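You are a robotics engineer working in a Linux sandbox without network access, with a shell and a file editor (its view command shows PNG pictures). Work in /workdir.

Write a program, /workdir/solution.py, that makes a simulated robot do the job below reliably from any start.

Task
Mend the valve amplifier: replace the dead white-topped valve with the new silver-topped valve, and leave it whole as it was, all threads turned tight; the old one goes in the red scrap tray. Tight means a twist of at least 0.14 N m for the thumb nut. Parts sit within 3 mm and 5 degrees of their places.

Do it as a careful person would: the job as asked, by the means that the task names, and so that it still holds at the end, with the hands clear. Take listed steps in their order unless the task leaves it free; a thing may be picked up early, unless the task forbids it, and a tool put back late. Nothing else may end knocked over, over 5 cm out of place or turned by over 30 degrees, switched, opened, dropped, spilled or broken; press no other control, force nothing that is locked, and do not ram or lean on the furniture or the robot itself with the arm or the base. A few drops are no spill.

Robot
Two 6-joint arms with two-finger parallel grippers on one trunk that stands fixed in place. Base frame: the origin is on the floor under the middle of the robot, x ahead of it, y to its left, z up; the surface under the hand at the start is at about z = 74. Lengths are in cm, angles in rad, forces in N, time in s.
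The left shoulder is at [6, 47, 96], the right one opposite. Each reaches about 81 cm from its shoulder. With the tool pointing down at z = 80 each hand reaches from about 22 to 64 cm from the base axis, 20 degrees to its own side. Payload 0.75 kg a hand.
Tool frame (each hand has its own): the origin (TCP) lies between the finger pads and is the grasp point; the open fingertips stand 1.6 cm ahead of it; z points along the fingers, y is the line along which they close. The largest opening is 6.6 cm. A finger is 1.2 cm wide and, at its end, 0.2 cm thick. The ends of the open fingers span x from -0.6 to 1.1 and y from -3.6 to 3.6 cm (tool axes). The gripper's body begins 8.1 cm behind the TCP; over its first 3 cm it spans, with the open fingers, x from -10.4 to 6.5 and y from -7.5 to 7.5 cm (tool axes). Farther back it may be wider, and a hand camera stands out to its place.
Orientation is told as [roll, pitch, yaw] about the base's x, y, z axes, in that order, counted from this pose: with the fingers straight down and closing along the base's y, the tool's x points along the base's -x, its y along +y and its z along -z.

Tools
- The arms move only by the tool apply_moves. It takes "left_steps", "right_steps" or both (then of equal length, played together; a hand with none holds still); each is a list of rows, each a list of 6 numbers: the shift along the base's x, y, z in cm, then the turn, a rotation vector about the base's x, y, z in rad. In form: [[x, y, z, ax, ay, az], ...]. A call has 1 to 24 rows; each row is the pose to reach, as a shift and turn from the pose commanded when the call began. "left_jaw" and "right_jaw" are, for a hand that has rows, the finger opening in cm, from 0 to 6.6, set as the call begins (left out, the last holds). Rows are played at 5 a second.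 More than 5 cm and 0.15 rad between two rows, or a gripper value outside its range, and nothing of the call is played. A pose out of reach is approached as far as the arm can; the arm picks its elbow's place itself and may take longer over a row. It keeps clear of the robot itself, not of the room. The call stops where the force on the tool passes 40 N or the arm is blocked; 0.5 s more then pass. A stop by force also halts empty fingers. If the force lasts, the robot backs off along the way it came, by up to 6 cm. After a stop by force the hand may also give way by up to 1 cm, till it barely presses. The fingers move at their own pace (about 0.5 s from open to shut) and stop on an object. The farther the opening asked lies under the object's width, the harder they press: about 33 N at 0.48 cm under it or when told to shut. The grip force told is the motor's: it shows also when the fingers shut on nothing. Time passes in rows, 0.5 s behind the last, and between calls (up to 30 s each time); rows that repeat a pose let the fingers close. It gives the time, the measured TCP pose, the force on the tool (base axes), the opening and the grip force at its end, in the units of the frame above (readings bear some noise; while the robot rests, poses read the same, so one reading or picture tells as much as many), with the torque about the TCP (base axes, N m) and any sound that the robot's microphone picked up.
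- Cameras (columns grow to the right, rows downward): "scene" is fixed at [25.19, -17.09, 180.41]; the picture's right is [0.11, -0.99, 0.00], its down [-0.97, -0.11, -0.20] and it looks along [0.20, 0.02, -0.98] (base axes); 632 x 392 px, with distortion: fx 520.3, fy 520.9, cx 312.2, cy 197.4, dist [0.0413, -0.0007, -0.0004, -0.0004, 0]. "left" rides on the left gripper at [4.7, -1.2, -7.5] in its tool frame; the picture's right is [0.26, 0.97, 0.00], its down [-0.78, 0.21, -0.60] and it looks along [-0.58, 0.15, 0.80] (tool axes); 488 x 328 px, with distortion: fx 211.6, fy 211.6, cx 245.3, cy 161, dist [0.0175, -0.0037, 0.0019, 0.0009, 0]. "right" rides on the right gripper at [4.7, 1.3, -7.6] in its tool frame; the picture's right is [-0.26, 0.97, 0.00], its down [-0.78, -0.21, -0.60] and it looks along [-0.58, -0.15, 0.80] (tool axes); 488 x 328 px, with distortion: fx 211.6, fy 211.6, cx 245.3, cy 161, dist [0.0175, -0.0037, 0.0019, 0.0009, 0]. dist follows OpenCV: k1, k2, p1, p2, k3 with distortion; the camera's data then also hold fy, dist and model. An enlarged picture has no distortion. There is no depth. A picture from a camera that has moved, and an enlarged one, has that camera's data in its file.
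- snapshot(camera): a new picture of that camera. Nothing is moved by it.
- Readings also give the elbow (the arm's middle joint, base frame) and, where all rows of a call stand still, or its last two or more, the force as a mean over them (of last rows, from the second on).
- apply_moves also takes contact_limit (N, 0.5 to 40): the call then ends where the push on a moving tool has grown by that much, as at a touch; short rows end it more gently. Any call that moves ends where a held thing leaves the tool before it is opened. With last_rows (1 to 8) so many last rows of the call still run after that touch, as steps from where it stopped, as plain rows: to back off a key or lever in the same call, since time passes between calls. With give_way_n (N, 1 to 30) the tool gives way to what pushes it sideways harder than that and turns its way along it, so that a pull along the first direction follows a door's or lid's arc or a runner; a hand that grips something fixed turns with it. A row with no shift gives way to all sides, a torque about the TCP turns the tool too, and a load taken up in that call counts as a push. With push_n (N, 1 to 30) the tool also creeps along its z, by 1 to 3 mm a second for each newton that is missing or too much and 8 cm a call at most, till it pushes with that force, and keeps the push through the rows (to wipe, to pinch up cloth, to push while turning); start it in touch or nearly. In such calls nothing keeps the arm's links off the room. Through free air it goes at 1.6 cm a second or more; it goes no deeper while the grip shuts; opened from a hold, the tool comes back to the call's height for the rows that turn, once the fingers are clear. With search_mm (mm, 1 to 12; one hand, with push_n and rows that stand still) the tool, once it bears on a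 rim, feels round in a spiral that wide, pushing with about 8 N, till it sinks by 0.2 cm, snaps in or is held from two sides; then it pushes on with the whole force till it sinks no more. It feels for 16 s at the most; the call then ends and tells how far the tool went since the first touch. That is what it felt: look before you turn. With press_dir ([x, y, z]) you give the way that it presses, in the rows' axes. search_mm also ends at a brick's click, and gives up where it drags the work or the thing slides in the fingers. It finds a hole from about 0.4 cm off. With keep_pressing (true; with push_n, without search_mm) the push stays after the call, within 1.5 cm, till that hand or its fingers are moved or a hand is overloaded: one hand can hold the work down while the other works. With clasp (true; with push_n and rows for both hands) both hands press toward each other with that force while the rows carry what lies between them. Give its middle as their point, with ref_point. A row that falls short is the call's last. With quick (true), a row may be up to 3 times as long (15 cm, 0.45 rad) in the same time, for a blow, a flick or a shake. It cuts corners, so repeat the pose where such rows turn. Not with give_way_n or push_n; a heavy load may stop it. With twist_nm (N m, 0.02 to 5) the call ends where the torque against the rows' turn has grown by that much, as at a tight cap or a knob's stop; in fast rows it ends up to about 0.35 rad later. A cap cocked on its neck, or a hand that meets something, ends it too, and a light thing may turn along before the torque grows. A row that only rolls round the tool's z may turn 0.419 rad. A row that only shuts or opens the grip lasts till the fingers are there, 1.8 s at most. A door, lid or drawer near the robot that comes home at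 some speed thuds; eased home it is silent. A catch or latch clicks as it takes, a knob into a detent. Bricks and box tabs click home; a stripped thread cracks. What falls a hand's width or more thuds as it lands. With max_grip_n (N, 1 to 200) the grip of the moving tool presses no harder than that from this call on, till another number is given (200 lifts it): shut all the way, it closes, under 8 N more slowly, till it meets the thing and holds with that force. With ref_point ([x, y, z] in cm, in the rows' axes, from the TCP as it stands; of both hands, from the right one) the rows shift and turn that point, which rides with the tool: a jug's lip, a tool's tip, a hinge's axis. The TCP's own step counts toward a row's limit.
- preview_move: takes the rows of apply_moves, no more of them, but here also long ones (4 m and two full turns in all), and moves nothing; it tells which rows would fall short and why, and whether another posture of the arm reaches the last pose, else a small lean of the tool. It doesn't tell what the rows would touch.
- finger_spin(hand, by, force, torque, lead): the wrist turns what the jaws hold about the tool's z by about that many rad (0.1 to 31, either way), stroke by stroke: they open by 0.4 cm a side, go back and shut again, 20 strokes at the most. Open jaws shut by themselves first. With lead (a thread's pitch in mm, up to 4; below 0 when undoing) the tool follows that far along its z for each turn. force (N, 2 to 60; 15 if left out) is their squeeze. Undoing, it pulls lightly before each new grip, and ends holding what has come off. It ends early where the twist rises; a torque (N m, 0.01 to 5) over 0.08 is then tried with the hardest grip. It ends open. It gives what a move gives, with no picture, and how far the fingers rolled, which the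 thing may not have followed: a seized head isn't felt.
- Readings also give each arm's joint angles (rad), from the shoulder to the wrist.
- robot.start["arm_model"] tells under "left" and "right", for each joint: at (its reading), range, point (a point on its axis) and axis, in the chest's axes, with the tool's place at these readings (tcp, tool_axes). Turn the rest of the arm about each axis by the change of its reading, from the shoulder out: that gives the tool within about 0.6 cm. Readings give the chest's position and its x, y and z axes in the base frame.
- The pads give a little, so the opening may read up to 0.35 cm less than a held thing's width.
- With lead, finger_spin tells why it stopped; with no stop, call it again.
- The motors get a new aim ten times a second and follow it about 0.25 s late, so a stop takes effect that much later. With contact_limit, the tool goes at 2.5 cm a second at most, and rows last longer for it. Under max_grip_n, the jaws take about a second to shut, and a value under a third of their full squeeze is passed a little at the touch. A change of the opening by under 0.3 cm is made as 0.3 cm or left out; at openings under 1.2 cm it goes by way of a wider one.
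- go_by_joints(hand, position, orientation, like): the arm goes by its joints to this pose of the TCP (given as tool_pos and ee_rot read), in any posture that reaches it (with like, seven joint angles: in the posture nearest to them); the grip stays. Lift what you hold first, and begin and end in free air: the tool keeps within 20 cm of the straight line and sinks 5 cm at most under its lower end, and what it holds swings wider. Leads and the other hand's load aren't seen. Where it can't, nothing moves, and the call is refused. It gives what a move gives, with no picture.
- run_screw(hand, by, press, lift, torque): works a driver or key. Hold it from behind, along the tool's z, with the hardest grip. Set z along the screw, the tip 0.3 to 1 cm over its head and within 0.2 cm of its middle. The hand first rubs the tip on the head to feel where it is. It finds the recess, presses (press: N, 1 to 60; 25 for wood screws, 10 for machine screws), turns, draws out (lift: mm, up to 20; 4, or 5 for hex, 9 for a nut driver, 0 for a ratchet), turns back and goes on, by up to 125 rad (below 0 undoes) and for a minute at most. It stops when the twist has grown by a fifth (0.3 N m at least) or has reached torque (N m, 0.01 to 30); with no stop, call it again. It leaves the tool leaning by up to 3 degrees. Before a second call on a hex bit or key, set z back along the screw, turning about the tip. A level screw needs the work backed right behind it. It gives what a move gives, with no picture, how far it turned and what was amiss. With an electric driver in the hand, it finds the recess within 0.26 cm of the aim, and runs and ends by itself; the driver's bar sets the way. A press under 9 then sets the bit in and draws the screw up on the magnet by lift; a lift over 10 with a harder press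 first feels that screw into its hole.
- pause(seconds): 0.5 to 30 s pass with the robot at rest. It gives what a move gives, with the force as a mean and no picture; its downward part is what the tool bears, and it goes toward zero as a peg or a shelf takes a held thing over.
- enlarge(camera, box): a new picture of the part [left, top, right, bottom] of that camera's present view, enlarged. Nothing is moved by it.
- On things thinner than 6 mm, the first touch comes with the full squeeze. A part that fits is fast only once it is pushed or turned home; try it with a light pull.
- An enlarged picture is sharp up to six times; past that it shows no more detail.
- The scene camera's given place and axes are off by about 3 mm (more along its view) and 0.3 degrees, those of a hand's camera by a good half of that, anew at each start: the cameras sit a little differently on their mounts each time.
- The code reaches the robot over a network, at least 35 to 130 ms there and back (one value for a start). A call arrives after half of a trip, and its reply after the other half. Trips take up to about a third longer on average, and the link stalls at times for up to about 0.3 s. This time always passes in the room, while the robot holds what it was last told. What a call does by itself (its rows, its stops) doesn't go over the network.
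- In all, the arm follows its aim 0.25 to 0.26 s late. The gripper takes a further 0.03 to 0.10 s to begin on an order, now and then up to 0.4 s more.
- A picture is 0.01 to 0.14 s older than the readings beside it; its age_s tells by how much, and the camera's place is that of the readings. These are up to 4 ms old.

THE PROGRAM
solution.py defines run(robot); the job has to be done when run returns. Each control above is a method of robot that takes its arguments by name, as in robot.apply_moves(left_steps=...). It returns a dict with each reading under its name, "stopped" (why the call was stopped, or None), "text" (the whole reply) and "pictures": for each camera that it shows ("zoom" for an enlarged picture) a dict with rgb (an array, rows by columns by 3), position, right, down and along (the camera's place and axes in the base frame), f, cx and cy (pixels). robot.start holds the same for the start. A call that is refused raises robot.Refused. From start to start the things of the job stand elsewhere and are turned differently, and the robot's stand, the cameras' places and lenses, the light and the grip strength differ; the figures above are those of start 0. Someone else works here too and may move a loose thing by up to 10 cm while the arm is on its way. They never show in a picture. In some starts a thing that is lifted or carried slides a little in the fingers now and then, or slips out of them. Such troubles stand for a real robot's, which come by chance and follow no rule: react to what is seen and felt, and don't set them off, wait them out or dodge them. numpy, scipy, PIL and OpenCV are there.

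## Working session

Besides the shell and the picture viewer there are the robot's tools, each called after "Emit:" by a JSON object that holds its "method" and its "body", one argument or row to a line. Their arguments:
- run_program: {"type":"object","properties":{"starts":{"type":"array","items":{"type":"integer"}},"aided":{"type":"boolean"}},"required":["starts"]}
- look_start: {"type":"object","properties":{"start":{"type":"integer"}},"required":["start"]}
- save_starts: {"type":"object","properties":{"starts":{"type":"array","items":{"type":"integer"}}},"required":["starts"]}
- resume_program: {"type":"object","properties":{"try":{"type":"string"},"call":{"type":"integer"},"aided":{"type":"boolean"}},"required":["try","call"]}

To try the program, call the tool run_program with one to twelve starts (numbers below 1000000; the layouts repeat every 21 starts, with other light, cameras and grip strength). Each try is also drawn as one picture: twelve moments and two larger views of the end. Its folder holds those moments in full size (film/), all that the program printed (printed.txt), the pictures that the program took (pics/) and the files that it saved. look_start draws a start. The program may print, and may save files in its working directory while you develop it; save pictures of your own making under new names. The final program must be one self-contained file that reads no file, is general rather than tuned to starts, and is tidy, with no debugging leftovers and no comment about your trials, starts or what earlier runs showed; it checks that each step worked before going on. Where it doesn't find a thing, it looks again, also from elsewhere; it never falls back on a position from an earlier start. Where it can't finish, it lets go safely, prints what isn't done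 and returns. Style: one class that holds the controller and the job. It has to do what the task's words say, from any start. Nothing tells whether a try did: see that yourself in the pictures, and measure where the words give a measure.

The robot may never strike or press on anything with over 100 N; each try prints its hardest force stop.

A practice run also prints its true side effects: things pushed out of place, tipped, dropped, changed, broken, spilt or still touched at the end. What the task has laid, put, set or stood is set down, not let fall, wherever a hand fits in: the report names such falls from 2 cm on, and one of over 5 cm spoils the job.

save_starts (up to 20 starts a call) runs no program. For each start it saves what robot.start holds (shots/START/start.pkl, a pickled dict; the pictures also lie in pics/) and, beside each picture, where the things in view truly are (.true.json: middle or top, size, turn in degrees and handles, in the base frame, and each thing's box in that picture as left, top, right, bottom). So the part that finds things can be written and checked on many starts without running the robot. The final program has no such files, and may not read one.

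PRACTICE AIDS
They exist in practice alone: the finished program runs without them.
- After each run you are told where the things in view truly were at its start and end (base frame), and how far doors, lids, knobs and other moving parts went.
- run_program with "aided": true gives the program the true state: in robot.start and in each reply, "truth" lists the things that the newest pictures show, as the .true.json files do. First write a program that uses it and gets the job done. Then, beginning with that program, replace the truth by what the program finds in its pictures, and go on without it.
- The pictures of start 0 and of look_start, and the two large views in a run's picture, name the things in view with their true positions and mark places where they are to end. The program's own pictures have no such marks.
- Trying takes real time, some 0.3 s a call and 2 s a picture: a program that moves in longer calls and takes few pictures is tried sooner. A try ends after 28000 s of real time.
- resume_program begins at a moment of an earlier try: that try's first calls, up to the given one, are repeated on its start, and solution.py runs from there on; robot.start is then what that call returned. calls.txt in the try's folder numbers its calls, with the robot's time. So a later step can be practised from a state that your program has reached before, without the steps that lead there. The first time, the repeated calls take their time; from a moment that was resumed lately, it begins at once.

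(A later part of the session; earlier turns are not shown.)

```bash
cd /workdir; cat src/h_job.py
```

```text
    # ----------------------------------------------------------------------------------------------- job

    def survey(self):
        """Calibrate the cameras and find the amplifier, the block, the new valve and the tray."""
        for hand in self.left, self.right:
            self.stand_by(hand)
            self.calibrate(hand)
        self.find_amplifier(self.right)
        for name in 'block', 'new valve', 'tray':
            self.recall(self.things[name])

    def stand_valve(self):
        """Pick the new valve up slantwise and stand it in the block, where it can be taken from above."""
        valve, block = self.things['new valve'], self.things['block']
        grips = [(3 * (slant - .95), grip_pose(VALVE.waist, 0, -slant) @ pose(-.2 * EZ)) for slant in (.95, 1.1)]
        goals = [(0, block.T @ pose(BLOCK_Z * EZ) @ turned(yaw)) for yaw in headings(24)]
        hand, seat = self.fetch(valve, grips, goals, [self.right], easy=3)
        seat = self.engage(hand, seat)
        self.push_home(hand, seat, 2)
        self.release(hand, seat)

    def nut_grip(self, nut):
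        """The grip on a nut on its stud: the lower the nut, the higher, to stay off the cage."""
        return grip_pose(NUT.hold + (NUT_Z + LEAD * THREAD - nut.T[2, 3]) / 2, 0) @ TIPS

    def park(self, name, spot):
        """Take a part off the amplifier and stand it on the table."""
        thing = self.things[name]
        self.recall(thing)
        if thing.T is None or thing.T[2, 3] > DECK_Z - 1:
            self.set_down(*self.fetch(thing, self.grips(thing.sort), self.parking(thing, spot)))

    def wound(self, hand, T, grip, angle):
        """A round part's pose, turned so that the last joint reads an angle in a grip on it."""
        return T @ turned(hand.side * (self.solve(hand, T @ grip)[5] - angle))

    def stroke(self, hand, angle):
        """Turn the last joint to an angle while the others rest."""
        rest = self.eased(hand)
        self.play(hand, [rest, rest + ROLL * (angle - rest[5])])

    def spin(self, hand, nut, way):
        """Give a nut a full stroke: way is 1 to tighten and -1 to undo."""
        self.pinch(hand, nut)
        self.stroke(hand, way * hand.side * STROKE)
        nut.screwed += 2 * way * STROKE
        nut.T = shifted(nut.seat, LEAD * np.clip(THREAD - nut.screwed, 0, THREAD) * EZ)

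    def centre(self, hand, nut, above, within):
        grip = self.nut_grip(nut)
        nut.T = self.wound(hand, nut.T, grip, self.joints(hand)[5])
        self.trim(hand, nut.T @ grip, moved(inv(grip), NUT.middle), above=above, within=within)

    def regrip(self, hand, nut, angle):
        """Open the fingers and turn them back to an angle, keeping them round a nut and above the cage."""
        self.set_jaw(hand, NUT.opening)
        self.centre(hand, nut, .18, .02)
        self.stroke(hand, angle)
        self.centre(hand, nut, 0, .008)

    def reach_nut(self, nut, way):
        """Put a hand round a nut on its stud, wound up for a stroke."""
        grip = self.nut_grip(nut)
        hand = self.use(min(self.hands, key=lambda hand: 3 * (hand is self.left) + self.effort(
            hand, self.wound(hand, nut.T, grip, 0) @ grip, NUT.opening, self.scene(without=nut), NUT.entry, NUT.askew)))
        nut.T = self.wound(hand, nut.T, grip, -way * hand.side * STROKE)
        self.approach(hand, nut, grip)
        return hand

    def undo(self, name, spot):
        """Spin a thumb nut off its stud and stand it on the table."""
        nut = self.things[name]
        self.recall(nut)
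        if nut.fitted:
            hand = self.reach_nut(nut, -1)
            for _ in range(12):
                self.spin(hand, nut, -1)
                if nut.screwed < -STROKE and self.comes_off(hand, nut):
                    break
                self.regrip(hand, nut, hand.side * STROKE)
            else:
                raise Trouble(f'the {name} does not come off')
        self.park(name, spot)

    def comes_off(self, hand, nut):
        """Pull lightly at a nut in the fingers, and keep it if it follows."""
        grip = self.nut_grip(nut)
        seat = nut.T = self.wound(hand, nut.T, grip, self.joints(hand)[5])
        self.grasp(hand, nut, grip)
        for _ in range(2):
            self.rise(hand, 1.2, .3)
        nut.fitted = self.height_over(hand, seat) < .5
        if nut.fitted:
            hand.held, nut.T = None, seat
        return not nut.fitted

    def do_up(self, name):
        """Start a thumb nut on its stud, spin it down tight, and tighten it once more from a fresh grip."""
        nut = self.things[name]
        self.recall(nut)
        if nut.fitted:
            hand = self.reach_nut(nut, 1)
        else:
            hand, _ = self.fetch(nut, self.grips(NUT), [(0, nut.seat @ turned(yaw)) for yaw in headings(8)])
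            self.engage(hand, self.wound(hand, nut.seat, inv(hand.grip), -hand.side * STROKE))
            hand.held, nut.fitted, nut.screwed, nut.T = None, True, 0, shifted(nut.seat, LEAD * THREAD * EZ)
            self.roll(hand, hand.side * STROKE - hand.command[5])
            nut.screwed = 2 * STROKE
            self.regrip(hand, nut, -hand.side * STROKE)
        tight = 0
        for _ in range(11):
            if nut.screwed + 3 * STROKE < THREAD:
                self.spin(hand, nut, 1)
            else:
                tight += self.tighten(hand, nut, tight)
            if tight == 2:
                self.set_jaw(hand, NUT.opening)
                return self.rise(hand, 4)
            self.regrip(hand, nut, -hand.side * STROKE)
        raise Trouble(f'the {name} does not get tight')

    def tighten(self, hand, nut, seated):
        """Turn a nut on in small steps, for a stroke at the most, and tell whether it has got tight.

        The twist as read includes the wrist's friction. Weak fingers slip before it is well over the least,
        and then creep off the nut.
        """
        twists = [0] * 7
        self.pinch(hand, nut)
        while hand.side * hand.command[5] < STROKE - .25 and self.width(hand) > NUT.width - .13:
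            self.roll(hand, hand.side * (.09 if seated or max(twists[-2:]) > .11 else .25))
            twists.append(self.twist(hand))
            if np.mean(twists[-2:]) > TIGHT + .13 or np.mean(twists[-7:]) > TIGHT + .02:
                return True
        return False

    def find_dead(self):
        """Tell the dead valve by its white top; a silver top mirrors the room and is mostly dark."""
        hand, valves = self.use(self.right), [self.things[side + ' valve'] for side in ('right', 'left')]
        for yaw in np.pi / 2, -np.pi / 2, 0:
            self.travel(hand, grip_pose(18, yaw, -.2), jaw=6.6)
            view = self.sight(hand)[0]
            tops = [moved(valve.T, square(.5, .1) + 7 * EZ) for valve in valves]
            if in_sight(view, np.vstack(tops), self.screens(hand)).all():
                light = [np.percentile(colours(view, top).sum(1), 30) for top in tops]
                if max(light) > 1.5 * min(light):
                    self.dead = valves[int(np.argmax(light))]
                    self.things['new valve'].seat = self.dead.seat
                    return
        raise Trouble('the dead valve cannot be told from the good one')

    def hand_over(self, valve):
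        """Pull a valve from its socket with the right hand, and pass it to the left one."""
        right, left = self.hands
        middle = pose(moved(inv(self.bench()), [34, 2, 92]))
        goals = [(skew, middle @ turned(-1.6 - skew) @ VALVE.rests[0] @ turned(roll))
                 for skew in (0, .4) for roll in headings(8)]
        _, goal = self.fetch(valve, self.grips(VALVE), goals, [right])
        self.travel(right, goal @ inv(right.grip))
        self.sight(right)
        T, grip = self.where(right) @ right.grip, grip_pose(1.2, 0, -1.8)
        valve.T, valve.unrest = T @ turned(np.arctan2(-T[2, 1], -T[2, 0])), .4
        self.approach(left, valve, grip, .6)
        self.grasp(left, valve, grip)
        self.set_jaw(right, 5)
        right.held = None
        self.glide(right, self.where(right) @ pose(-7 * EZ), 1.5)
        self.stand_by(right)

    def scrap(self, may_wait):
        """Lay the dead valve in the tray, which only the left hand reaches.

        If it has fallen among the parts on the table, it may wait there till they are back in their places.
        """
        valve, tray, holds = self.dead, self.things['tray'], self.holds(VALVE, np.pi / 2)
        lying = [pose(.75 * EZ) @ turned(yaw) @ pose(-1.85 * EX) @ VALVE.rests[0] for yaw in (np.pi / 2, -np.pi / 2)]
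        self.recall(tray)
        self.recall(valve)
        if valve.T is not None:
            x, y, z = np.abs(moved(inv(tray.T) @ valve.T, VALVE.middle))
            if z < 3 and (may_wait or x < 4 and y < 6):
                return
        if valve.fitted or self.right.held is valve and tilt(self.right.grip) > 2.6:
            self.hand_over(valve)
        self.fetch(valve, holds, [(0, tray.T @ T) for T in lying], [self.left])
        self.travel(self.left, pose(tray.T[:3, 3] + 16 * EZ) @ grip_pose(0, -np.pi / 2))
        self.forget(tray, tray.T)
        self.recall(tray)
        self.set_down(*self.fetch(valve, holds, [(0, tray.T @ T) for T in lying], [self.left]))

    def refit(self, name, force):
        """Take a part from the table and push it home on its seat, a long one the way round that it was."""
        thing = self.things[name]
        yaws = (0, np.pi) if thing.sort.folds else headings(8)
        goals = [(yaw * thing.sort.folds, thing.seat @ turned(yaw)) for yaw in yaws]
        hand, seat = self.fetch(thing, self.grips(thing.sort), goals)
        seat = self.engage(hand, seat, feel=thing.sort is VALVE)
        self.push_home(hand, seat, force)
        thing.fitted = True
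        self.release(hand, seat)

    def plug_in(self):
        """Plug the new valve in, after standing it up again if it has fallen."""
        valve = self.things['new valve']
        self.recall(valve)
        if tilt(self.right.grip) < 2.6 if valve.T is None else tilt(valve.T) > .5:
            self.stand_valve()
        self.refit(valve.name, 20)

    def steps(self):
        return [('find the things', self.survey),
                ('stand the new valve up', self.stand_valve),
                ('undo the right nut', self.undo, 'right nut', (-11, -21)),
                ('undo the left nut', self.undo, 'left nut', (-11, -15.5)),
                ('lift the cage off', self.park, 'cage', (-17, 2)),
                ('pull the right cap', self.park, 'right cap', (-16, -14.5)),
                ('pull the left cap', self.park, 'left cap', (-16, -19.5)),
                ('lift the retainer off', self.park, 'retainer', (-8, -33)),
                ('find the dead valve', self.find_dead),
                ('take the dead valve out', self.scrap, True),
                ('plug the new valve in', self.plug_in),
                ('put the retainer back', self.refit, 'retainer', 4),
                ('push the left cap on', self.refit, 'left cap', 20),
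                ('push the right cap on', self.refit, 'right cap', 20),
                ('put the cage back', self.refit, 'cage', 4),
                ('tighten the right nut', self.do_up, 'right nut'),
                ('tighten the left nut', self.do_up, 'left nut'),
                ('put the dead valve in the tray', self.scrap, False)]

    def recover(self):
        """After a trouble, note what has left the fingers, and get the hands off the work."""
        self.cov[42:, 42:] += np.diag([.4, .4, 0, .015]) ** 2
        for hand in self.hands:
            hand.balked.append(self.where(hand))
            if hand.held and abs(self.width(hand) - hand.held.sort.width) > .5:
                hand.held.last, hand.held.fitted, hand.held = self.where(hand)[:3, 3], False, None
            with suppress(Trouble, self.robot.Refused):
                if not hand.held and self.width(hand) < 6:
                    self.set_jaw(hand, min(6.6, self.width(hand) + 1.2))
                if hand.adrift:
                    self.anchor(hand)
                if self.where(hand)[2, 3] < 18:
                    self.rise(hand, 3)

    def attempt(self, step, *arguments):
        """Do a step, and after a trouble take it up again from where things then are."""
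        for _ in range(9):
            try:
                step(*arguments)
                return True
            except (Trouble, self.robot.Refused) as trouble:
                print(f'Trouble: {trouble}.')
                self.recover()
        return False

    def withdraw(self, hand):
        """Lay down what a hand still holds, and take the hand clear."""
        if hand.held:
            self.park(hand.held.name, (-14, -24))
        self.stand_by(hand)

    def mend(self):
        steps = self.steps()
        while steps and self.attempt(*steps[0][1:]):
            steps.pop(0)
        for hand in self.hands:
            self.attempt(self.withdraw, hand)
        print('Not done: ' + ', '.join(step[0] for step in steps) + '.' if steps else 'The amplifier is mended.')


def run(robot):
    Mender(robot).mend()
```

```bash
cd /workdir; cat src/e_control.py
```

```text
# ------------------------------------------------------------------------------------------------- robot
# A Kalman filter holds, for each arm, its joints' zero errors, their bending under weight, its shoulder's
# place and what is left over in the present posture, and last the amplifier's place and heading.

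TABLE, BODY_X, COLUMN, NEAR_X, FAR_X = 74 * EZ, 12, 13, 24, 63
ARM_DOUBT = np.array([.012, .025, .03, .03, .04, .03, 0, .015, .015, .02, .03, 0, .4, .4, .3])
POSTURE_DOUBT = np.array([.003, .004, .005, .008, .008, .01])
COMPLIANCE = np.array([0, 3e-5, 3e-5, 0, 0, 0])
ROLL, HOVER = np.eye(6)[5], .6
STROKE, THREAD, LEAD, TIGHT, TOUCH = 2.88, 38., .0127, .14, 12


class Trouble(Exception):
    """A step did not go as it should."""


class Mender:
    def __init__(self, robot):
        self.robot, self.now = robot, robot.start
        self.state = np.zeros(46)
        self.cov = np.diag(np.r_[ARM_DOUBT, POSTURE_DOUBT, ARM_DOUBT, POSTURE_DOUBT, np.zeros(4)] ** 2)
        self.right, self.left = self.new_hand('right', 1), self.new_hand('left', -1)
        self.hands = self.right, self.left
        self.things, self.dead = {}, None
        self.add('cage', CAGE, pose(DECK_Z * EZ))
        self.add('retainer', RETAINER, pose(RETAINER_Z * EZ))
        for name, side in ('right', -1), ('left', 1):
            self.add(name + ' nut', NUT, pose([0, side * NUT_Y, NUT_Z]))
            self.add(name + ' cap', CAP, pose([0, side * CAP_Y, CAP_Z]))
            self.add(name + ' valve', VALVE, pose([0, side * VALVE_Y, SOCKET_Z]))
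        for name, sort in ('block', BLOCK), ('tray', TRAY), ('new valve', VALVE):
            self.add(name, sort)

    def add(self, name, sort, seat=None):
        """A thing has a pose T, which is None while it is held or missing; then last tells where it was.

        Of a nut, screwed tells by what angle it is on its thread.
        """
        self.things[name] = Record(name=name, sort=sort, seat=seat, T=seat, fitted=seat is not None, last=None,
                                   unrest=.04, screwed=THREAD)

    def holder(self, thing):
        return next((hand for hand in self.hands if hand.held is thing), None)

    def new_hand(self, name, side):
        picture = self.now['pictures'][name]
        read = pose(self.now[name + '_tool_pos'],
                    Rotation.from_euler('xyz', self.now[name + '_ee_rot']).as_matrix() @ DOWN)
        return Record(name=name, side=side, slot=0 if side > 0 else 21,
                      shoulder=SHOULDER * [1, side, 1] + self.now['chest position'],
                      mount=inv(read) @ camera_pose(picture), f=picture['f'], cast=colour_cast(picture['rgb']),
                      c=np.array([picture['cx'], picture['cy']]), size=np.array(picture['rgb'].shape[1::-1]),
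                      command=None, way=np.zeros(6), adrift=True, held=None, taken=None, grip=None, balked=[])

    # ------------------------------------------------------------------------------- where the hands are

    def joints(self, hand):
        return np.delete(self.now[hand.name + '_joint angles'], 2)

    def width(self, hand):
        return self.now[hand.name + '_grip_width']

    def bench(self, state=None):
        """The bench frame in the robot's base frame."""
        state = self.state if state is None else state
        return pose(TABLE + state[42:45]) @ turned(state[45])

    def errors(self, hand, q, state):
        """An arm's shoulder in the bench frame, and how far its joints truly are from their readings q."""
        own = state[hand.slot:hand.slot + 21]
        return (inv(self.bench(state)) @ pose(hand.shoulder + own[12:15]),
                own[:6] + own[6:12] * burden(q, hand.side) + own[15:])

    def where(self, hand, q=None, state=None):
        """The tool's true pose in the bench frame."""
        q = self.joints(hand) if q is None else q
        shoulder, bend = self.errors(hand, q, self.state if state is None else state)
        return shoulder @ forward(q + bend, hand.side)[0]

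    def solve(self, hand, goal):
        """The joint readings with which the tool is truly at goal."""
        q = self.joints(hand)
        for _ in range(3):
            shoulder, bend = self.errors(hand, q, self.state)
            q = inverse(inv(shoulder) @ goal, hand.side, LOWEST[2] + .02 + bend[2]) - bend
        return q

    def forget_posture(self, hand, turn):
        """Let the errors that belong to one posture fade, after the joints have turned so far."""
        keep, fresh, span = np.ones(46), np.zeros(46), slice(hand.slot + 15, hand.slot + 21)
        keep[span], fresh[span] = np.exp(-turn / .5), POSTURE_DOUBT ** 2
        self.state = self.state * keep
        self.cov = self.cov * np.outer(keep, keep) + np.diag(fresh * (1 - keep ** 2))

    # -------------------------------------------------------------------------------------------- moving

    def act(self, control, **arguments):
        before = [self.joints(hand) for hand in self.hands]
        self.now = getattr(self.robot, control)(**arguments)
        for hand, q in zip(self.hands, before):
            self.forget_posture(hand, norm(self.joints(hand) - q))
            if self.now['stopped']:
                self.lose_command(hand)

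    def lose_command(self, hand):
        """After a stop the commanded poses of both hands are the measured ones."""
        hand.command, hand.way, hand.adrift = self.joints(hand), np.zeros(6), True

    def eased(self, hand):
        """The command with which an arm stays as it is; aimed past its friction, it would creep on."""
        if not (hand.adrift or hand.way.any()):
            return hand.command
        q, hand.way = self.joints(hand), np.zeros(6)
        return q + lag(q, hand.side, 0)

    def anchor(self, hand):
        """Command the pose that a hand is in, so that later rows count from a known command."""
        command = self.eased(hand)
        T = forward(command, hand.side)[0]
        self.act('go_by_joints', hand=hand.name, position=list(T[:3, 3] + hand.shoulder),
                 orientation=list(Rotation.from_matrix(T[:3, :3] @ DOWN).as_euler('xyz')),
                 like=list(np.insert(command, 2, 0)))
        if not self.now['stopped']:
            hand.command, hand.adrift = command, False

    def play(self, hand, commands, jaw=None):
        """Send joint commands as rows, split where they are too long."""
        rows, last = [], hand.command
        for command in commands:
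            step = gap(forward(command, hand.side)[0], forward(last, hand.side)[0])
            rolls_only = np.allclose(command[:5], last[:5])
            parts = abs(command[5] - last[5]) / .4 if rolls_only else max(norm(step[:3]) / 4.5, norm(step[3:]) / .135)
            rows += list(np.linspace(last, command, int(parts) + 2)[1:])
            last = command
        options = {} if jaw is None else {hand.name + '_jaw': jaw}
        for first in range(0, len(rows), 24):
            batch, origin = rows[first:first + 24], forward(hand.command, hand.side)[0]
            options[hand.name + '_steps'] = [list(gap(forward(row, hand.side)[0], origin)) for row in batch]
            self.act('apply_moves', **options)
            hand.command = batch[-1]
            if self.now['stopped'] or 'out of reach' in self.now['text']:
                self.lose_command(hand)
                if self.now['stopped'] or np.abs(hand.command - batch[-1]).max() > .1:
                    raise Trouble(f'the {hand.name} arm was stopped ({self.now["stopped"] or "out of reach"})')

    def follow(self, hand, path, jaw=None):
        """Take the joints along a path of readings, allowing for weight and friction."""
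        commands, last = [], self.joints(hand)
        for q in path:
            moving = np.abs(q - last) > .0012
            hand.way, last = np.where(moving, np.sign(q - last), hand.way), np.where(moving, q, last)
            commands.append(q + lag(q, hand.side, hand.way))
        self.play(hand, commands, jaw)

    def inch(self, hand, change, rows=2):
        """Turn some joints a little, while friction keeps the others exactly where they are."""
        q, moving = self.joints(hand), np.abs(change) > .0008
        way = np.where(moving, np.sign(change), hand.way)
        command = hand.command + lag(q, hand.side, way) - lag(q, hand.side, hand.way)
        hand.way = way
        self.play(hand, np.linspace(command, command + change * moving, rows + 1)[1:])

    def straight(self, hand, start, goal, pace):
        step = gap(goal, start)
        count = int(max(norm(step[:3]) / pace, norm(step[3:]) / min(.11, .06 * pace))) + 1
        return [self.solve(hand, shifted(start, step * (k + 1) / count)) for k in range(count)]

    def glide(self, hand, goal, pace=1.):
        """Move in a straight line, by pace cm a row."""
        path = self.straight(hand, self.where(hand), goal, pace)
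        if not (within_range(path, .07) and np.abs(np.diff([self.joints(hand)] + path, axis=0)).max() < 1):
            raise Trouble(f'the {hand.name} arm cannot go straight there')
        self.follow(hand, path)

    def rise(self, hand, height, pace=1.5):
        self.glide(hand, shifted(self.where(hand), height * EZ), pace)

    def set_jaw(self, hand, opening):
        self.play(hand, [self.eased(hand)] * 2, jaw=opening)

    def roll(self, hand, angle):
        """Turn the last joint by an angle."""
        self.play(hand, [hand.command + ROLL * angle])

    # ------------------------------------------------------------------------------------------ planning

    def scene(self, without=None, small=True):
        """The shape of all that is known to stand on the bench, or of all but the small round parts."""
        return shape(CHASSIS + [piece for thing in self.things.values()
                                if thing.T is not None and thing is not without and (small or thing.sort.folds)
                                for piece in placed(thing.sort.shape.pieces, thing.T)])

    def other_hand(self, hand):
        other = self.left if hand is self.right else self.right
        body = [solid(*corners)[0] for corners in HAND_BOXES]
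        return placed(finger_solids(self.width(other)) + body, self.where(other))

    def clearance(self, points, T, scene):
        """The room to spare round some points of a hand at T; there is none at the robot's own body."""
        spots, room = moved(T, points[:, :3]), points[:, 3]
        under, (x, y, _) = (spots[:, 2] - room).min() + .3, moved(self.bench(), spots).T
        if under < 0 or x.min() < BODY_X or np.hypot(x - SHOULDER[0], np.abs(y) + SHOULDER[1]).min() < COLUMN:
            return -1
        return min(under, (distance(scene, spots) - room).min())

    def swings(self, hand, start, goal):
        """Paths of the joints between two poses: with the tool going straight, and with each joint turning evenly."""
        first, last = self.joints(hand) if start is None else self.solve(hand, start), self.solve(hand, goal)
        ends = [self.where(hand, q)[:3, 3] for q in (first, last)]
        arc = np.linspace(first, last, int(max(norm(ends[1] - ends[0]) / 3, np.abs(last - first).max() / .12)) + 2)
        yield [pose(place, self.where(hand, q)[:3, :3]) for place, q in zip(np.linspace(*ends, len(arc)), arc)], arc
        yield [self.where(hand, q) for q in arc], arc

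    def travel(self, hand, goal, jaw=None):
        """Go to a pose by the lowest way over whatever stands in between."""
        if hand.adrift:
            self.anchor(hand)
        jaw = None if hand.held else jaw
        here, points = self.where(hand), hand_points(max(self.width(hand), jaw or 0))
        scene = shape(self.scene().pieces + self.other_hand(hand))
        if hand.held:
            load = hand.held.sort.points
            points = np.vstack([points, np.c_[moved(hand.grip, load[:, :3]), load[:, 3]]])
        rises = (np.arange(0, max(1, 35 - T[2, 3]), 2.5) for T in (here, goal))
        for first, last in sorted(product(*rises), key=norm):
            up, over = shifted(here, first * EZ), shifted(goal, last * EZ)
            for poses, arc in self.swings(hand, up if first else None, over):
                if all(self.clearance(points, T, scene) > 1.4 for T in poses):
                    swing = [self.solve(hand, T) for T in poses[1:]]
                    path = self.straight(hand, here, up, 2.5) * bool(first) + swing
                    path += (swing[-1:] + self.straight(hand, over, goal, 2)) * bool(last)
                    if within_range(path, .07) and np.abs(swing - arc[1:]).max() < .6:
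                        return self.follow(hand, path, jaw=jaw)
        raise Trouble(f'the {hand.name} arm has no free way')

    def effort(self, hand, T, opening, scene, lift=0., askew=.02):
        """How awkward it is to work at T and to go straight up from there; infinite if it cannot be done.

        Poses in which the hand has already had trouble count as awkward, so that it tries another way.
        """
        points, ahead = hand_points(opening), moved(self.bench() @ T, HAND_BODY)[:, 0]
        if ahead.min() < BODY_X + 2 or self.clearance(points, T, scene) < 0:
            return np.inf
        path = [self.solve(hand, shifted(T, height * EZ)) for height in (0, lift, lift + 4)]
        if not within_range(path, .04) or np.abs(path[2] - path[0]).max() > 1:
            return np.inf
        poses = [self.where(hand, q) for q in path]
        leaning = max(norm(gap(P, T)[3:]) for P in poses[:2])
        room = -1 if leaning > askew else min(self.clearance(points, P, scene) for P in poses)
        margins = (HIGHEST - path[0])[[1, 2, 4]]
        cramped = max(0, .8 - room) + np.maximum([.1, .3, .1] - margins, 0) @ [20, 4, 20] + .1 * abs(path[0][5])
        troubles = sum(norm(gap(T, P) * [1, 1, .2, 12, 12, 12]) < 3 for P in hand.balked)
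        return np.inf if room < 0 else 20 * leaning + cramped + .3 * max(0, ahead.max() - FAR_X) + 1.5 * troubles

    def plan(self, thing, grips, goals, hands):
        """The easiest hand, grip and goal for a thing, of grips and goals given with their own costs.

        A round thing arrives turned about its axis as suits the grip. Where the fingers reach below a thing,
        it is let go a little above its goal.
        """
        sort, scene, best = thing.sort, self.scene(without=thing), Record(cost=np.inf)

        def effort(hand, T, grip, give):
            short = lacking(T @ grip, sort.opening) * bool(give)
            return np.inf if short > give else short + self.effort(
                hand, shifted(T @ grip, short * EZ), sort.opening, scene, sort.guided * (T[2, 3] > 2), sort.askew)

        holder, goals = self.holder(thing), sorted(goals, key=lambda goal: goal[0])
        takes = [(cost + 3 * (hand is self.left), hand, grip) for hand in hands for cost, grip in grips]
        if holder:
            takes = [(0, holder, inv(holder.grip)) for _, grip in grips if abs(tilt(grip) - tilt(holder.grip)) < .3][:1]
        for so_far, hand, grip in sorted(takes, key=lambda take: take[0]):
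            if not holder and so_far < best.cost:
                so_far += effort(hand, thing.T, grip, 0)
            spin = turned(0 if sort.folds else wrapped(np.arctan2(grip[0, 1], grip[1, 1]), np.pi))
            for cost, goal in takewhile(lambda goal: so_far + goal[0] < best.cost - .1, goals):
                cost += so_far + effort(hand, goal @ spin, grip, 1)
                if cost < best.cost:
                    best = Record(cost=cost, hand=hand, grip=grip, goal=goal @ spin)
        return best

    def parking(self, thing, spot, yaws=None):
        """Free places on the table for a thing, each with a cost for lying off a spot or its mirror image."""
        sort, scene, places = thing.sort, self.scene(without=thing), []
        yaws = headings(1 if sort.folds else 8) if yaws is None else yaws
        for step, side, yaw in product(square(8, 4), (1, -1), yaws):
            T = pose(([*spot, 0] + step) * [1, side, 1]) @ turned(yaw) @ sort.rests[0]
            points = moved(T, sort.points[:, :3])
            if distance(scene, points).min() > 3 and moved(self.bench(), points)[:, 0].min() > NEAR_X:
                places.append((.3 * norm(step) + (side < 0), T))
        return places

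    def in_front(self, x, y, z, yaw=0., lean=0.):
        """A pose of the tool given in the robot's base frame, leaning the way that its camera looks."""
        return inv(self.bench()) @ pose([x, y, z]) @ grip_pose(0, yaw, -lean)

    def stand_by(self, hand):
        self.travel(hand, self.in_front(27, -40 * hand.side, 104, .3 * hand.side), jaw=6.6)
```

```bash
cd /workdir; cat src/a_geometry.py src/c_models.py
```

```text
"""Mend the valve amplifier.

The amplifier is taken apart from the top (thumb nuts, cage, caps, retainer), the dead valve is laid in
the scrap tray, the new valve is stood up in the wooden block and plugged in, and all is put back.

The arms are soft and read their pose some degrees wrong, so edge models of the parts are fitted to the
hand cameras' pictures: the amplifier tells where a hand truly is, and a held part how it sits in the
fingers. Lengths are in cm, angles in rad, forces in N; poses are 4 x 4 matrices.
"""
from contextlib import suppress
from functools import lru_cache
from itertools import product, takewhile
from types import SimpleNamespace as Record

import cv2
import numpy as np
from scipy.spatial import ConvexHull
from scipy.spatial.transform import Rotation

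# ---------------------------------------------------------------------------------------------- geometry

EX, EY, EZ = np.eye(3)
DOWN = np.diag([-1., 1., -1.])
norm = np.linalg.norm


def unit(v):
    return v / np.maximum(norm(v, axis=-1, keepdims=True), 1e-9)


def rot(v):
    return cv2.Rodrigues(np.array(v, float))[0]


def rvec(R):
    return Rotation.from_matrix(R).as_rotvec()


def wrapped(angle, period=2 * np.pi):
    return (angle + period / 2) % period - period / 2


def pose(p=(0, 0, 0), R=np.eye(3)):
    T = np.eye(4)
    T[:3, :3], T[:3, 3] = R, p
    return T


def turned(yaw):
    return pose(R=rot(yaw * EZ))


def inv(T):
    return pose(-T[:3, :3].T @ T[:3, 3], T[:3, :3].T)


def moved(T, points):
    return np.asarray(points, float) @ T[:3, :3].T + T[:3, 3]


def gap(goal, T):
    """Shift and rotation vector, in the outer axes, that take T to goal."""
    return np.r_[goal[:3, 3] - T[:3, 3], rvec(goal[:3, :3] @ T[:3, :3].T)]


def shifted(T, step):
    return pose(T[:3, 3] + step[:3], T[:3, :3] if len(step) == 3 else rot(step[3:]) @ T[:3, :3])


def nudged(T, step, about):
    """T after a shift and a turn about a point, all in T's own axes."""
    R = rot(step[3:])
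    return T @ pose(about + step[:3] - R @ about, R)


def offset(T, origin, about):
    """The step by which nudged takes origin to T."""
    D = inv(origin) @ T
    return np.r_[moved(D, about) - about, rvec(D[:3, :3])]


def tilt(T):
    return np.arccos(np.clip(T[2, 2], -1, 1))


def headings(count):
    return np.arange(count) * 2 * np.pi / count


def square(radius, step):
    """Level offsets that fill a square."""
    ticks = np.arange(-round(radius / step), round(radius / step) + 1) * step
    return np.array(list(product(ticks, ticks, [0])))


# ------------------------------------------------------------------------------------------------ models
# The bench frame lies on the table under the middle of the cage, with y along the cage and the knobs
# toward -x. A part's own frame lies in the middle of the face that it is seated on.

NUT_Y, CAP_Y, VALVE_Y = 7.8, 5.6, 2.4
DECK_Z, SOCKET_Z, RETAINER_Z, CAP_Z, NUT_Z, BLOCK_Z = 3.8, 4.2, 11.02, 11.32, 13.5, 2.26
PINS = circle(8, span=(-np.pi / 8, 15 * np.pi / 8)) * .87


def chassis():
    pieces = (box([-4.02, -13, 0], [9.52, 13, DECK_Z], .32)
              + marks(line([-4.03, -12.5, 3.685], [-4.03, 12.5, 3.685], -EX, -EX))
              + box([5.24, 3.4, DECK_Z], [7.76, 11, 9.49]) + solid([4.2, 4.3, DECK_Z], [9.1, 10.2, 9])
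              + box([5.24, -11.19, DECK_Z], [7.76, -5.22, 8.3]) + solid([4.2, -10.8, DECK_Z], [9.1, -5.9, 7.8])
              + rod([6.81, -.79, DECK_Z], 1.26, 4.76, rounding=.05, top=24))
    for y in (1.8, 6.2):
        pieces += rod([-4.02, y, 2.54], .84, 1.13, -EX, .08, False, top=20)
    for side in (1, -1):
        pieces += marks(line([-4.03, side * 12.82, .7], [-4.03, side * 12.82, 3.1], -EX, -EX))
        for y, radius, shoulder, pin, tip in ((CAP_Y, .45, RETAINER_Z, .23, 12.5), (NUT_Y, .4, 13.3, .25, 14.65)):
            pieces += rod([0, side * y, DECK_Z], radius, shoulder - DECK_Z, top=14, step=.5)
            pieces += rod([0, side * y, shoulder], pin, tip - shoulder - .15, step=.2)
            pieces += marks(ring([0, side * y, tip], .14, 10, flat=True))
        socket = np.array([0, side * VALVE_Y, SOCKET_Z])
        pieces += rod(socket - .4 * EZ, 1.67, .4, rounding=.05, top=32, step=0)
        pieces += marks(ring(socket, .4, 16, flat=True), *[ring(socket + pin, .15, 6, flat=True) for pin in PINS])
    return pieces


def retainer():
    (edges, planes), = box([-1.8, -6.6, 0], [1.8, 6.6, .3], corner=1, bottom=True, upright=False, step=.2)
    corners = [ring([x, y, z], 1, 6, face, crease=False, span=(k * np.pi / 2, (k + 1) * np.pi / 2))
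               for k, (x, y) in enumerate([(.8, 5.6), (-.8, 5.6), (-.8, -5.6), (.8, -5.6)])
               for z, face in ((.3, EZ), (0, -EZ))]
    holes = [ring([0, side * y, .3], radius, count, flat=True)
             for y, radius, count in ((VALVE_Y, 1.03, 24), (CAP_Y, .3, 12)) for side in (1, -1)]
    return [(np.vstack([edges] + corners + holes), planes)]


def valve():
    return (rod([0, 0, 0], 1.48, 2, rounding=.03, top=32, bottom=32, step=.2) + rod([0, 0, 2], 1.41, 3.7, step=.3)
            + ball([0, 0, 5.77], 1.41, 48) + rod([0, 0, 5.7], .8, 1.1, step=0)
            + rod([0, 0, 0], .39, 1.4, -EZ, .15, False, top=12))


def tray():
    rim = marks(line([4.5, -5.7, 2.8], [4.5, 5.7, 2.8], EZ, EZ), line([-3.7, 6.5, 2.8], [3.7, 6.5, 2.8], EZ, EZ))
    half = rim + solid([4.2, -6.4, 0], [4.4, 6.4, 2.7]) + solid([-4.4, 6.2, 0], [4.4, 6.4, 2.7])
    return half + placed(half, turned(np.pi)) + solid([-4.2, -6.2, 0], [4.2, 6.2, .38])


def nut():
    hub = marks(*[ring([0, 0, z], radius, count, -EZ) for z, radius, count in ((0, .6, 20), (.44, 1.07, 32))],
                ring([0, 0, 0], .25, 16, -EZ, flat=True), ring([0, 0, 1.46], .25, 16, flat=True))
    return rod([0, 0, .44], 1.07, 1.02, rounding=.05, top=32, step=.15) + rod([0, 0, 0], .6, .44, step=.15) + hub


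def cap():
    return (rod([0, 0, 0], .75, 1.53, crease=False, top=24, bottom=24, step=.12)
            + marks(ring([0, 0, 1.68], .6, 20), ring([0, 0, 0], .28, 16, -EZ, flat=True)))


def resting(sort, slant):
    """A thing's pose on the table when its z axis slants so far toward x, with its spot over the origin."""
    T = pose(R=rot(slant * EY)) @ pose(-sort.spot * EZ)
    return shifted(T, -moved(T, sort.shape.edges[:, :3])[:, 2].min() * EZ)


def kind(name, pieces, **traits):
    """A sort of thing. Its traits:
    clear: the share of its outline that shows even in a poor picture; folds: its symmetry about z, 0 if round;
    slants: the angles of its z axis in which it can rest, the usual one first;
    colour: its chroma, or None if it is just dark; spot, size: where on its axis, and how widely, that shows;
    level: how high over the table that is when it rests;
    width, opening: how wide it is in the fingers, and how far they open for it;
    hold, waist: how high the fingers take it from above and from the side;
    entry, started, guided: how high over its seat it meets its guide, is surely on it, and is clear of it;
    mouth: its point that meets the guide; askew: how far the tool may lean from its grip.
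    """
    body, entry = shape(pieces), traits.get('entry', 0)
    points = np.c_[body.edges[::3, :3], np.abs(body.edges[::3, 12])]
    middle = (points[:, :3].min(0) + points[:, :3].max(0)) / 2
    sort = Record(**{'clear': .48, 'folds': 0, 'slants': (0,), 'spot': 0, 'started': entry - .28, 'guided': entry,
                     'mouth': np.zeros(3), 'askew': .02, **traits}, name=name, shape=body, points=points,
                  middle=middle, span=(norm(points[:, :3] - middle, axis=1) + points[:, 3]).max())
    sort.rests = [resting(sort, slant) if slant else pose() for slant in sort.slants]
    return sort


CHASSIS = chassis()
NUT = kind('thumb nut', nut(), slants=(0, .75, np.pi / 2, np.pi), clear=.38, colour=(.22, -1), spot=.95, size=1,
           level=1.3, width=2.1, opening=3.3, hold=1.5, waist=.95, entry=1.15, askew=.22)
CAP = kind('cap', cap(), slants=(0, np.pi / 2, np.pi), clear=.38, colour=(-.5, .55), spot=.8, size=.75, level=1.2,
           width=1.3, opening=2.8, hold=1.5, waist=.8, entry=1.18)
CAGE = kind('cage', box([-2.8, -9, 0], [2.8, 9, 9.7], corner=.37, bottom=True)
            + marks(*[ring([0, y, 9.7], .31, 12, flat=True) for y in (NUT_Y, -NUT_Y)]), clear=.55, folds=2,
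            colour=None, size=3, level=8, width=5.55, opening=6.6, hold=7.4, entry=1.35, guided=10.85, mouth=9.5 * EZ)
RETAINER = kind('retainer', retainer(), folds=2, colour=(.8, -.15), size=2, level=.3, width=3.5, opening=4.8, hold=1,
                entry=1.48)
VALVE = kind('valve', valve(), slants=(np.pi / 2,), clear=.35, colour=(.25, -.04), spot=1, size=1.3, level=1.7,
             width=2.8, opening=4.3, hold=4.5, waist=3.3, entry=1.4, started=.92, mouth=-1.4 * EZ)
BLOCK = kind('wooden block', box([-2.38, -2.38, .63], [2.38, 2.38, BLOCK_Z], corner=.22, crease=True)
             + box([-2.39, -3.79, 0], [2.39, 3.79, .63], .05, bottom=True, upright=False)
             + marks(ring([0, 0, BLOCK_Z], 1.1, 32, flat=True)), folds=2, colour=(.38, -.5), size=2.4, level=2)
TRAY = kind('scrap tray', tray(), folds=2, colour=(1.1, 0), size=4, level=2)
AMPLIFIER = kind('amplifier', CHASSIS + placed(CAGE.shape.pieces, pose(DECK_Z * EZ)), folds=1, colour=None, size=3,
                 level=12)

# -------------------------------------------------------------------------------------------------- arms
# Poses of an arm are counted from its shoulder; side is 1 for the right arm and -1 for the left one.

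SHOULDER, UPPER_ARM, FOREARM, WRIST = np.array([6., -47, 0]), np.array([5.955, 0, 30]), 30., 19.98
LOWEST = np.array([-2.9, -1.7, .6, -2.95, .3, -2.95])
HIGHEST = np.array([2.9, 1.15, 2.6, 2.95, 2.12, 2.95])
PAD, TIPS = .6 * EZ, pose(-.12 * EX)
HAND_BOXES = (([-3, -7.5, -11.3], [3, 7.5, -8.1]), ([-3, -3, -23], [3, 3, -12]),
              ([-11.3, -2.4, -15.5], [-5.5, 2.4, -10]), ([4.3, -2.6, -9.6], [6.5, 2.6, -7.4]))
HAND_BODY = np.vstack([skin(*corners) for corners in HAND_BOXES])


def forward(q, side):
    """The tool's pose, and a point and the direction of each joint's axis."""
    T, points, axes = pose(), [], []
    links = (0 * EZ, 0 * EZ, UPPER_ARM, FOREARM * EZ, 0 * EZ, 0 * EZ)
    for link, axis, angle in zip(links, (side * EZ, EY, EY, side * EZ, EY, side * EZ), q):
        T = T @ pose(link, rot(axis * angle))
        points.append(T[:3, 3])
        axes.append(T[:3, :3] @ axis)
    return T @ pose(WRIST * EZ), np.array(points), np.array(axes)


def jacobian(q, side, point):
    """How a point of the tool shifts and turns with each joint."""
    T, points, axes = forward(q, side)
    return np.c_[np.cross(axes, moved(T, point) - points), axes].T


def inverse(T, side, straightest):
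    """Joint angles for a pose. Where the elbow would be too straight, the tool leans about its pads."""
    pad, R, hand, upper = moved(T, PAD), T[:3, :3], WRIST + PAD[2], norm(UPPER_ARM)
    kink = np.arctan2(UPPER_ARM[0], UPPER_ARM[2])
    reach = upper ** 2 + FOREARM ** 2 + 2 * upper * FOREARM * np.cos(straightest - kink)
    allowed = np.arccos(np.clip((pad @ pad + hand ** 2 - reach) / (2 * hand * norm(pad)), -1, 1))
    R = rot(unit(np.cross(R[:, 2], pad)) * max(0, np.arccos(R[:, 2] @ unit(pad)) - allowed)) @ R
    wrist = pad - hand * R[:, 2]
    heading = np.arctan2(wrist[1], wrist[0])
    elbow = kink + np.arccos(np.clip((wrist @ wrist - upper ** 2 - FOREARM ** 2) / (2 * upper * FOREARM), -1, 1))
    arm = UPPER_ARM + FOREARM * rot(elbow * EY)[:, 2]
    pitch = np.arctan2(norm(wrist[:2]), wrist[2]) - np.arctan2(arm[0], arm[2])
    M = (rot(heading * EZ) @ rot((pitch + elbow) * EY)).T @ R
    return np.array([side * heading, pitch, elbow, side * np.arctan2(M[1, 2], M[0, 2]),
                     np.arccos(np.clip(M[2, 2], -1, 1)), side * np.arctan2(M[2, 1], -M[2, 0])])


def within_range(q, slack=0.):
    return bool(np.all((np.array(q) > LOWEST - slack) & (np.array(q) < HIGHEST + slack)))


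def burden(q, side):
    """How hard the hand's weight turns each joint, about 1 at most."""
    return -jacobian(q, side, -8 * EZ)[2] / [1, 50, 30, 12, 12, np.inf]


def lag(q, side, way):
    """How far past q a joint has to be aimed, for weight and friction, if it arrives going a given way."""
    load = burden(q, side)
    friction = np.array([.0025, .004, .003, .0025, .004, .003]) + np.abs(load) * [0, .0125, .003, .001, .001, 0]
    return way * friction - load * [0, .02, .009, .002, .002, 0]


def finger_edges(width):
    ends = (([-.05, -.007, 1.672], [.7, -.007, 1.66]), ([-.207, .007, 1.527], [-1.462, .355, -2]),
            ([.829, .329, 1.55], [1.316, 1.308, -.8]))
    return shape(marks(*[line(*(np.array(pair) + width / 2 * EY) * [1, side, 1], EX - EZ, EX - EZ, step=.1)
                         for pair in ends for side in (1, -1)]))


def finger_solids(width):
    tip = [*product((-.24, .93), (-.08, .35), [1.76]), *product((-2.8, 2.4), (.42, 3.4), [-5.5])]
    root = [(x, y, z) for x, z in ((2.1, -3.3), (2.95, -4.3), (3.2, -6.8), (-2.8, -6.8), (-2.8, -5.5))
            for y in (.17, 3.4)]
    return [hull((np.array(corners) + width / 2 * EY) * [1, side, 1])[0] for corners in (tip, root) for side in (1, -1)]


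@lru_cache(maxsize=16)
def hand_points(width):
    """Points on the hand, each with the room that it needs."""
    tip = np.array(list(product((-.16, .35, .85), (0, .27), [1.68], [0])))
    root = np.array(list(product((-2.7, 0, 2.9), (.4, 3.3), [-5.5], [.7])))
    finger = np.linspace(tip, root, 10).reshape(-1, 4) + [0, width / 2, 0, 0]
    return np.vstack([finger, finger * [1, -1, 1, 1], np.c_[HAND_BODY, np.full(len(HAND_BODY), 1.2)]])


def lacking(T, width):
    """How far the tool has to be raised from T for its fingers to be above the table."""
    return max(0, -moved(T, hand_points(width)[:, :3])[:, 2].min())


def grip_pose(height, yaw, lean=0.):
    """The tool with its pads on the z axis, leaning about the line that they close along."""
    return pose(height * EZ, rot(yaw * EZ) @ DOWN @ rot(lean * EY)) @ pose(-PAD)
```

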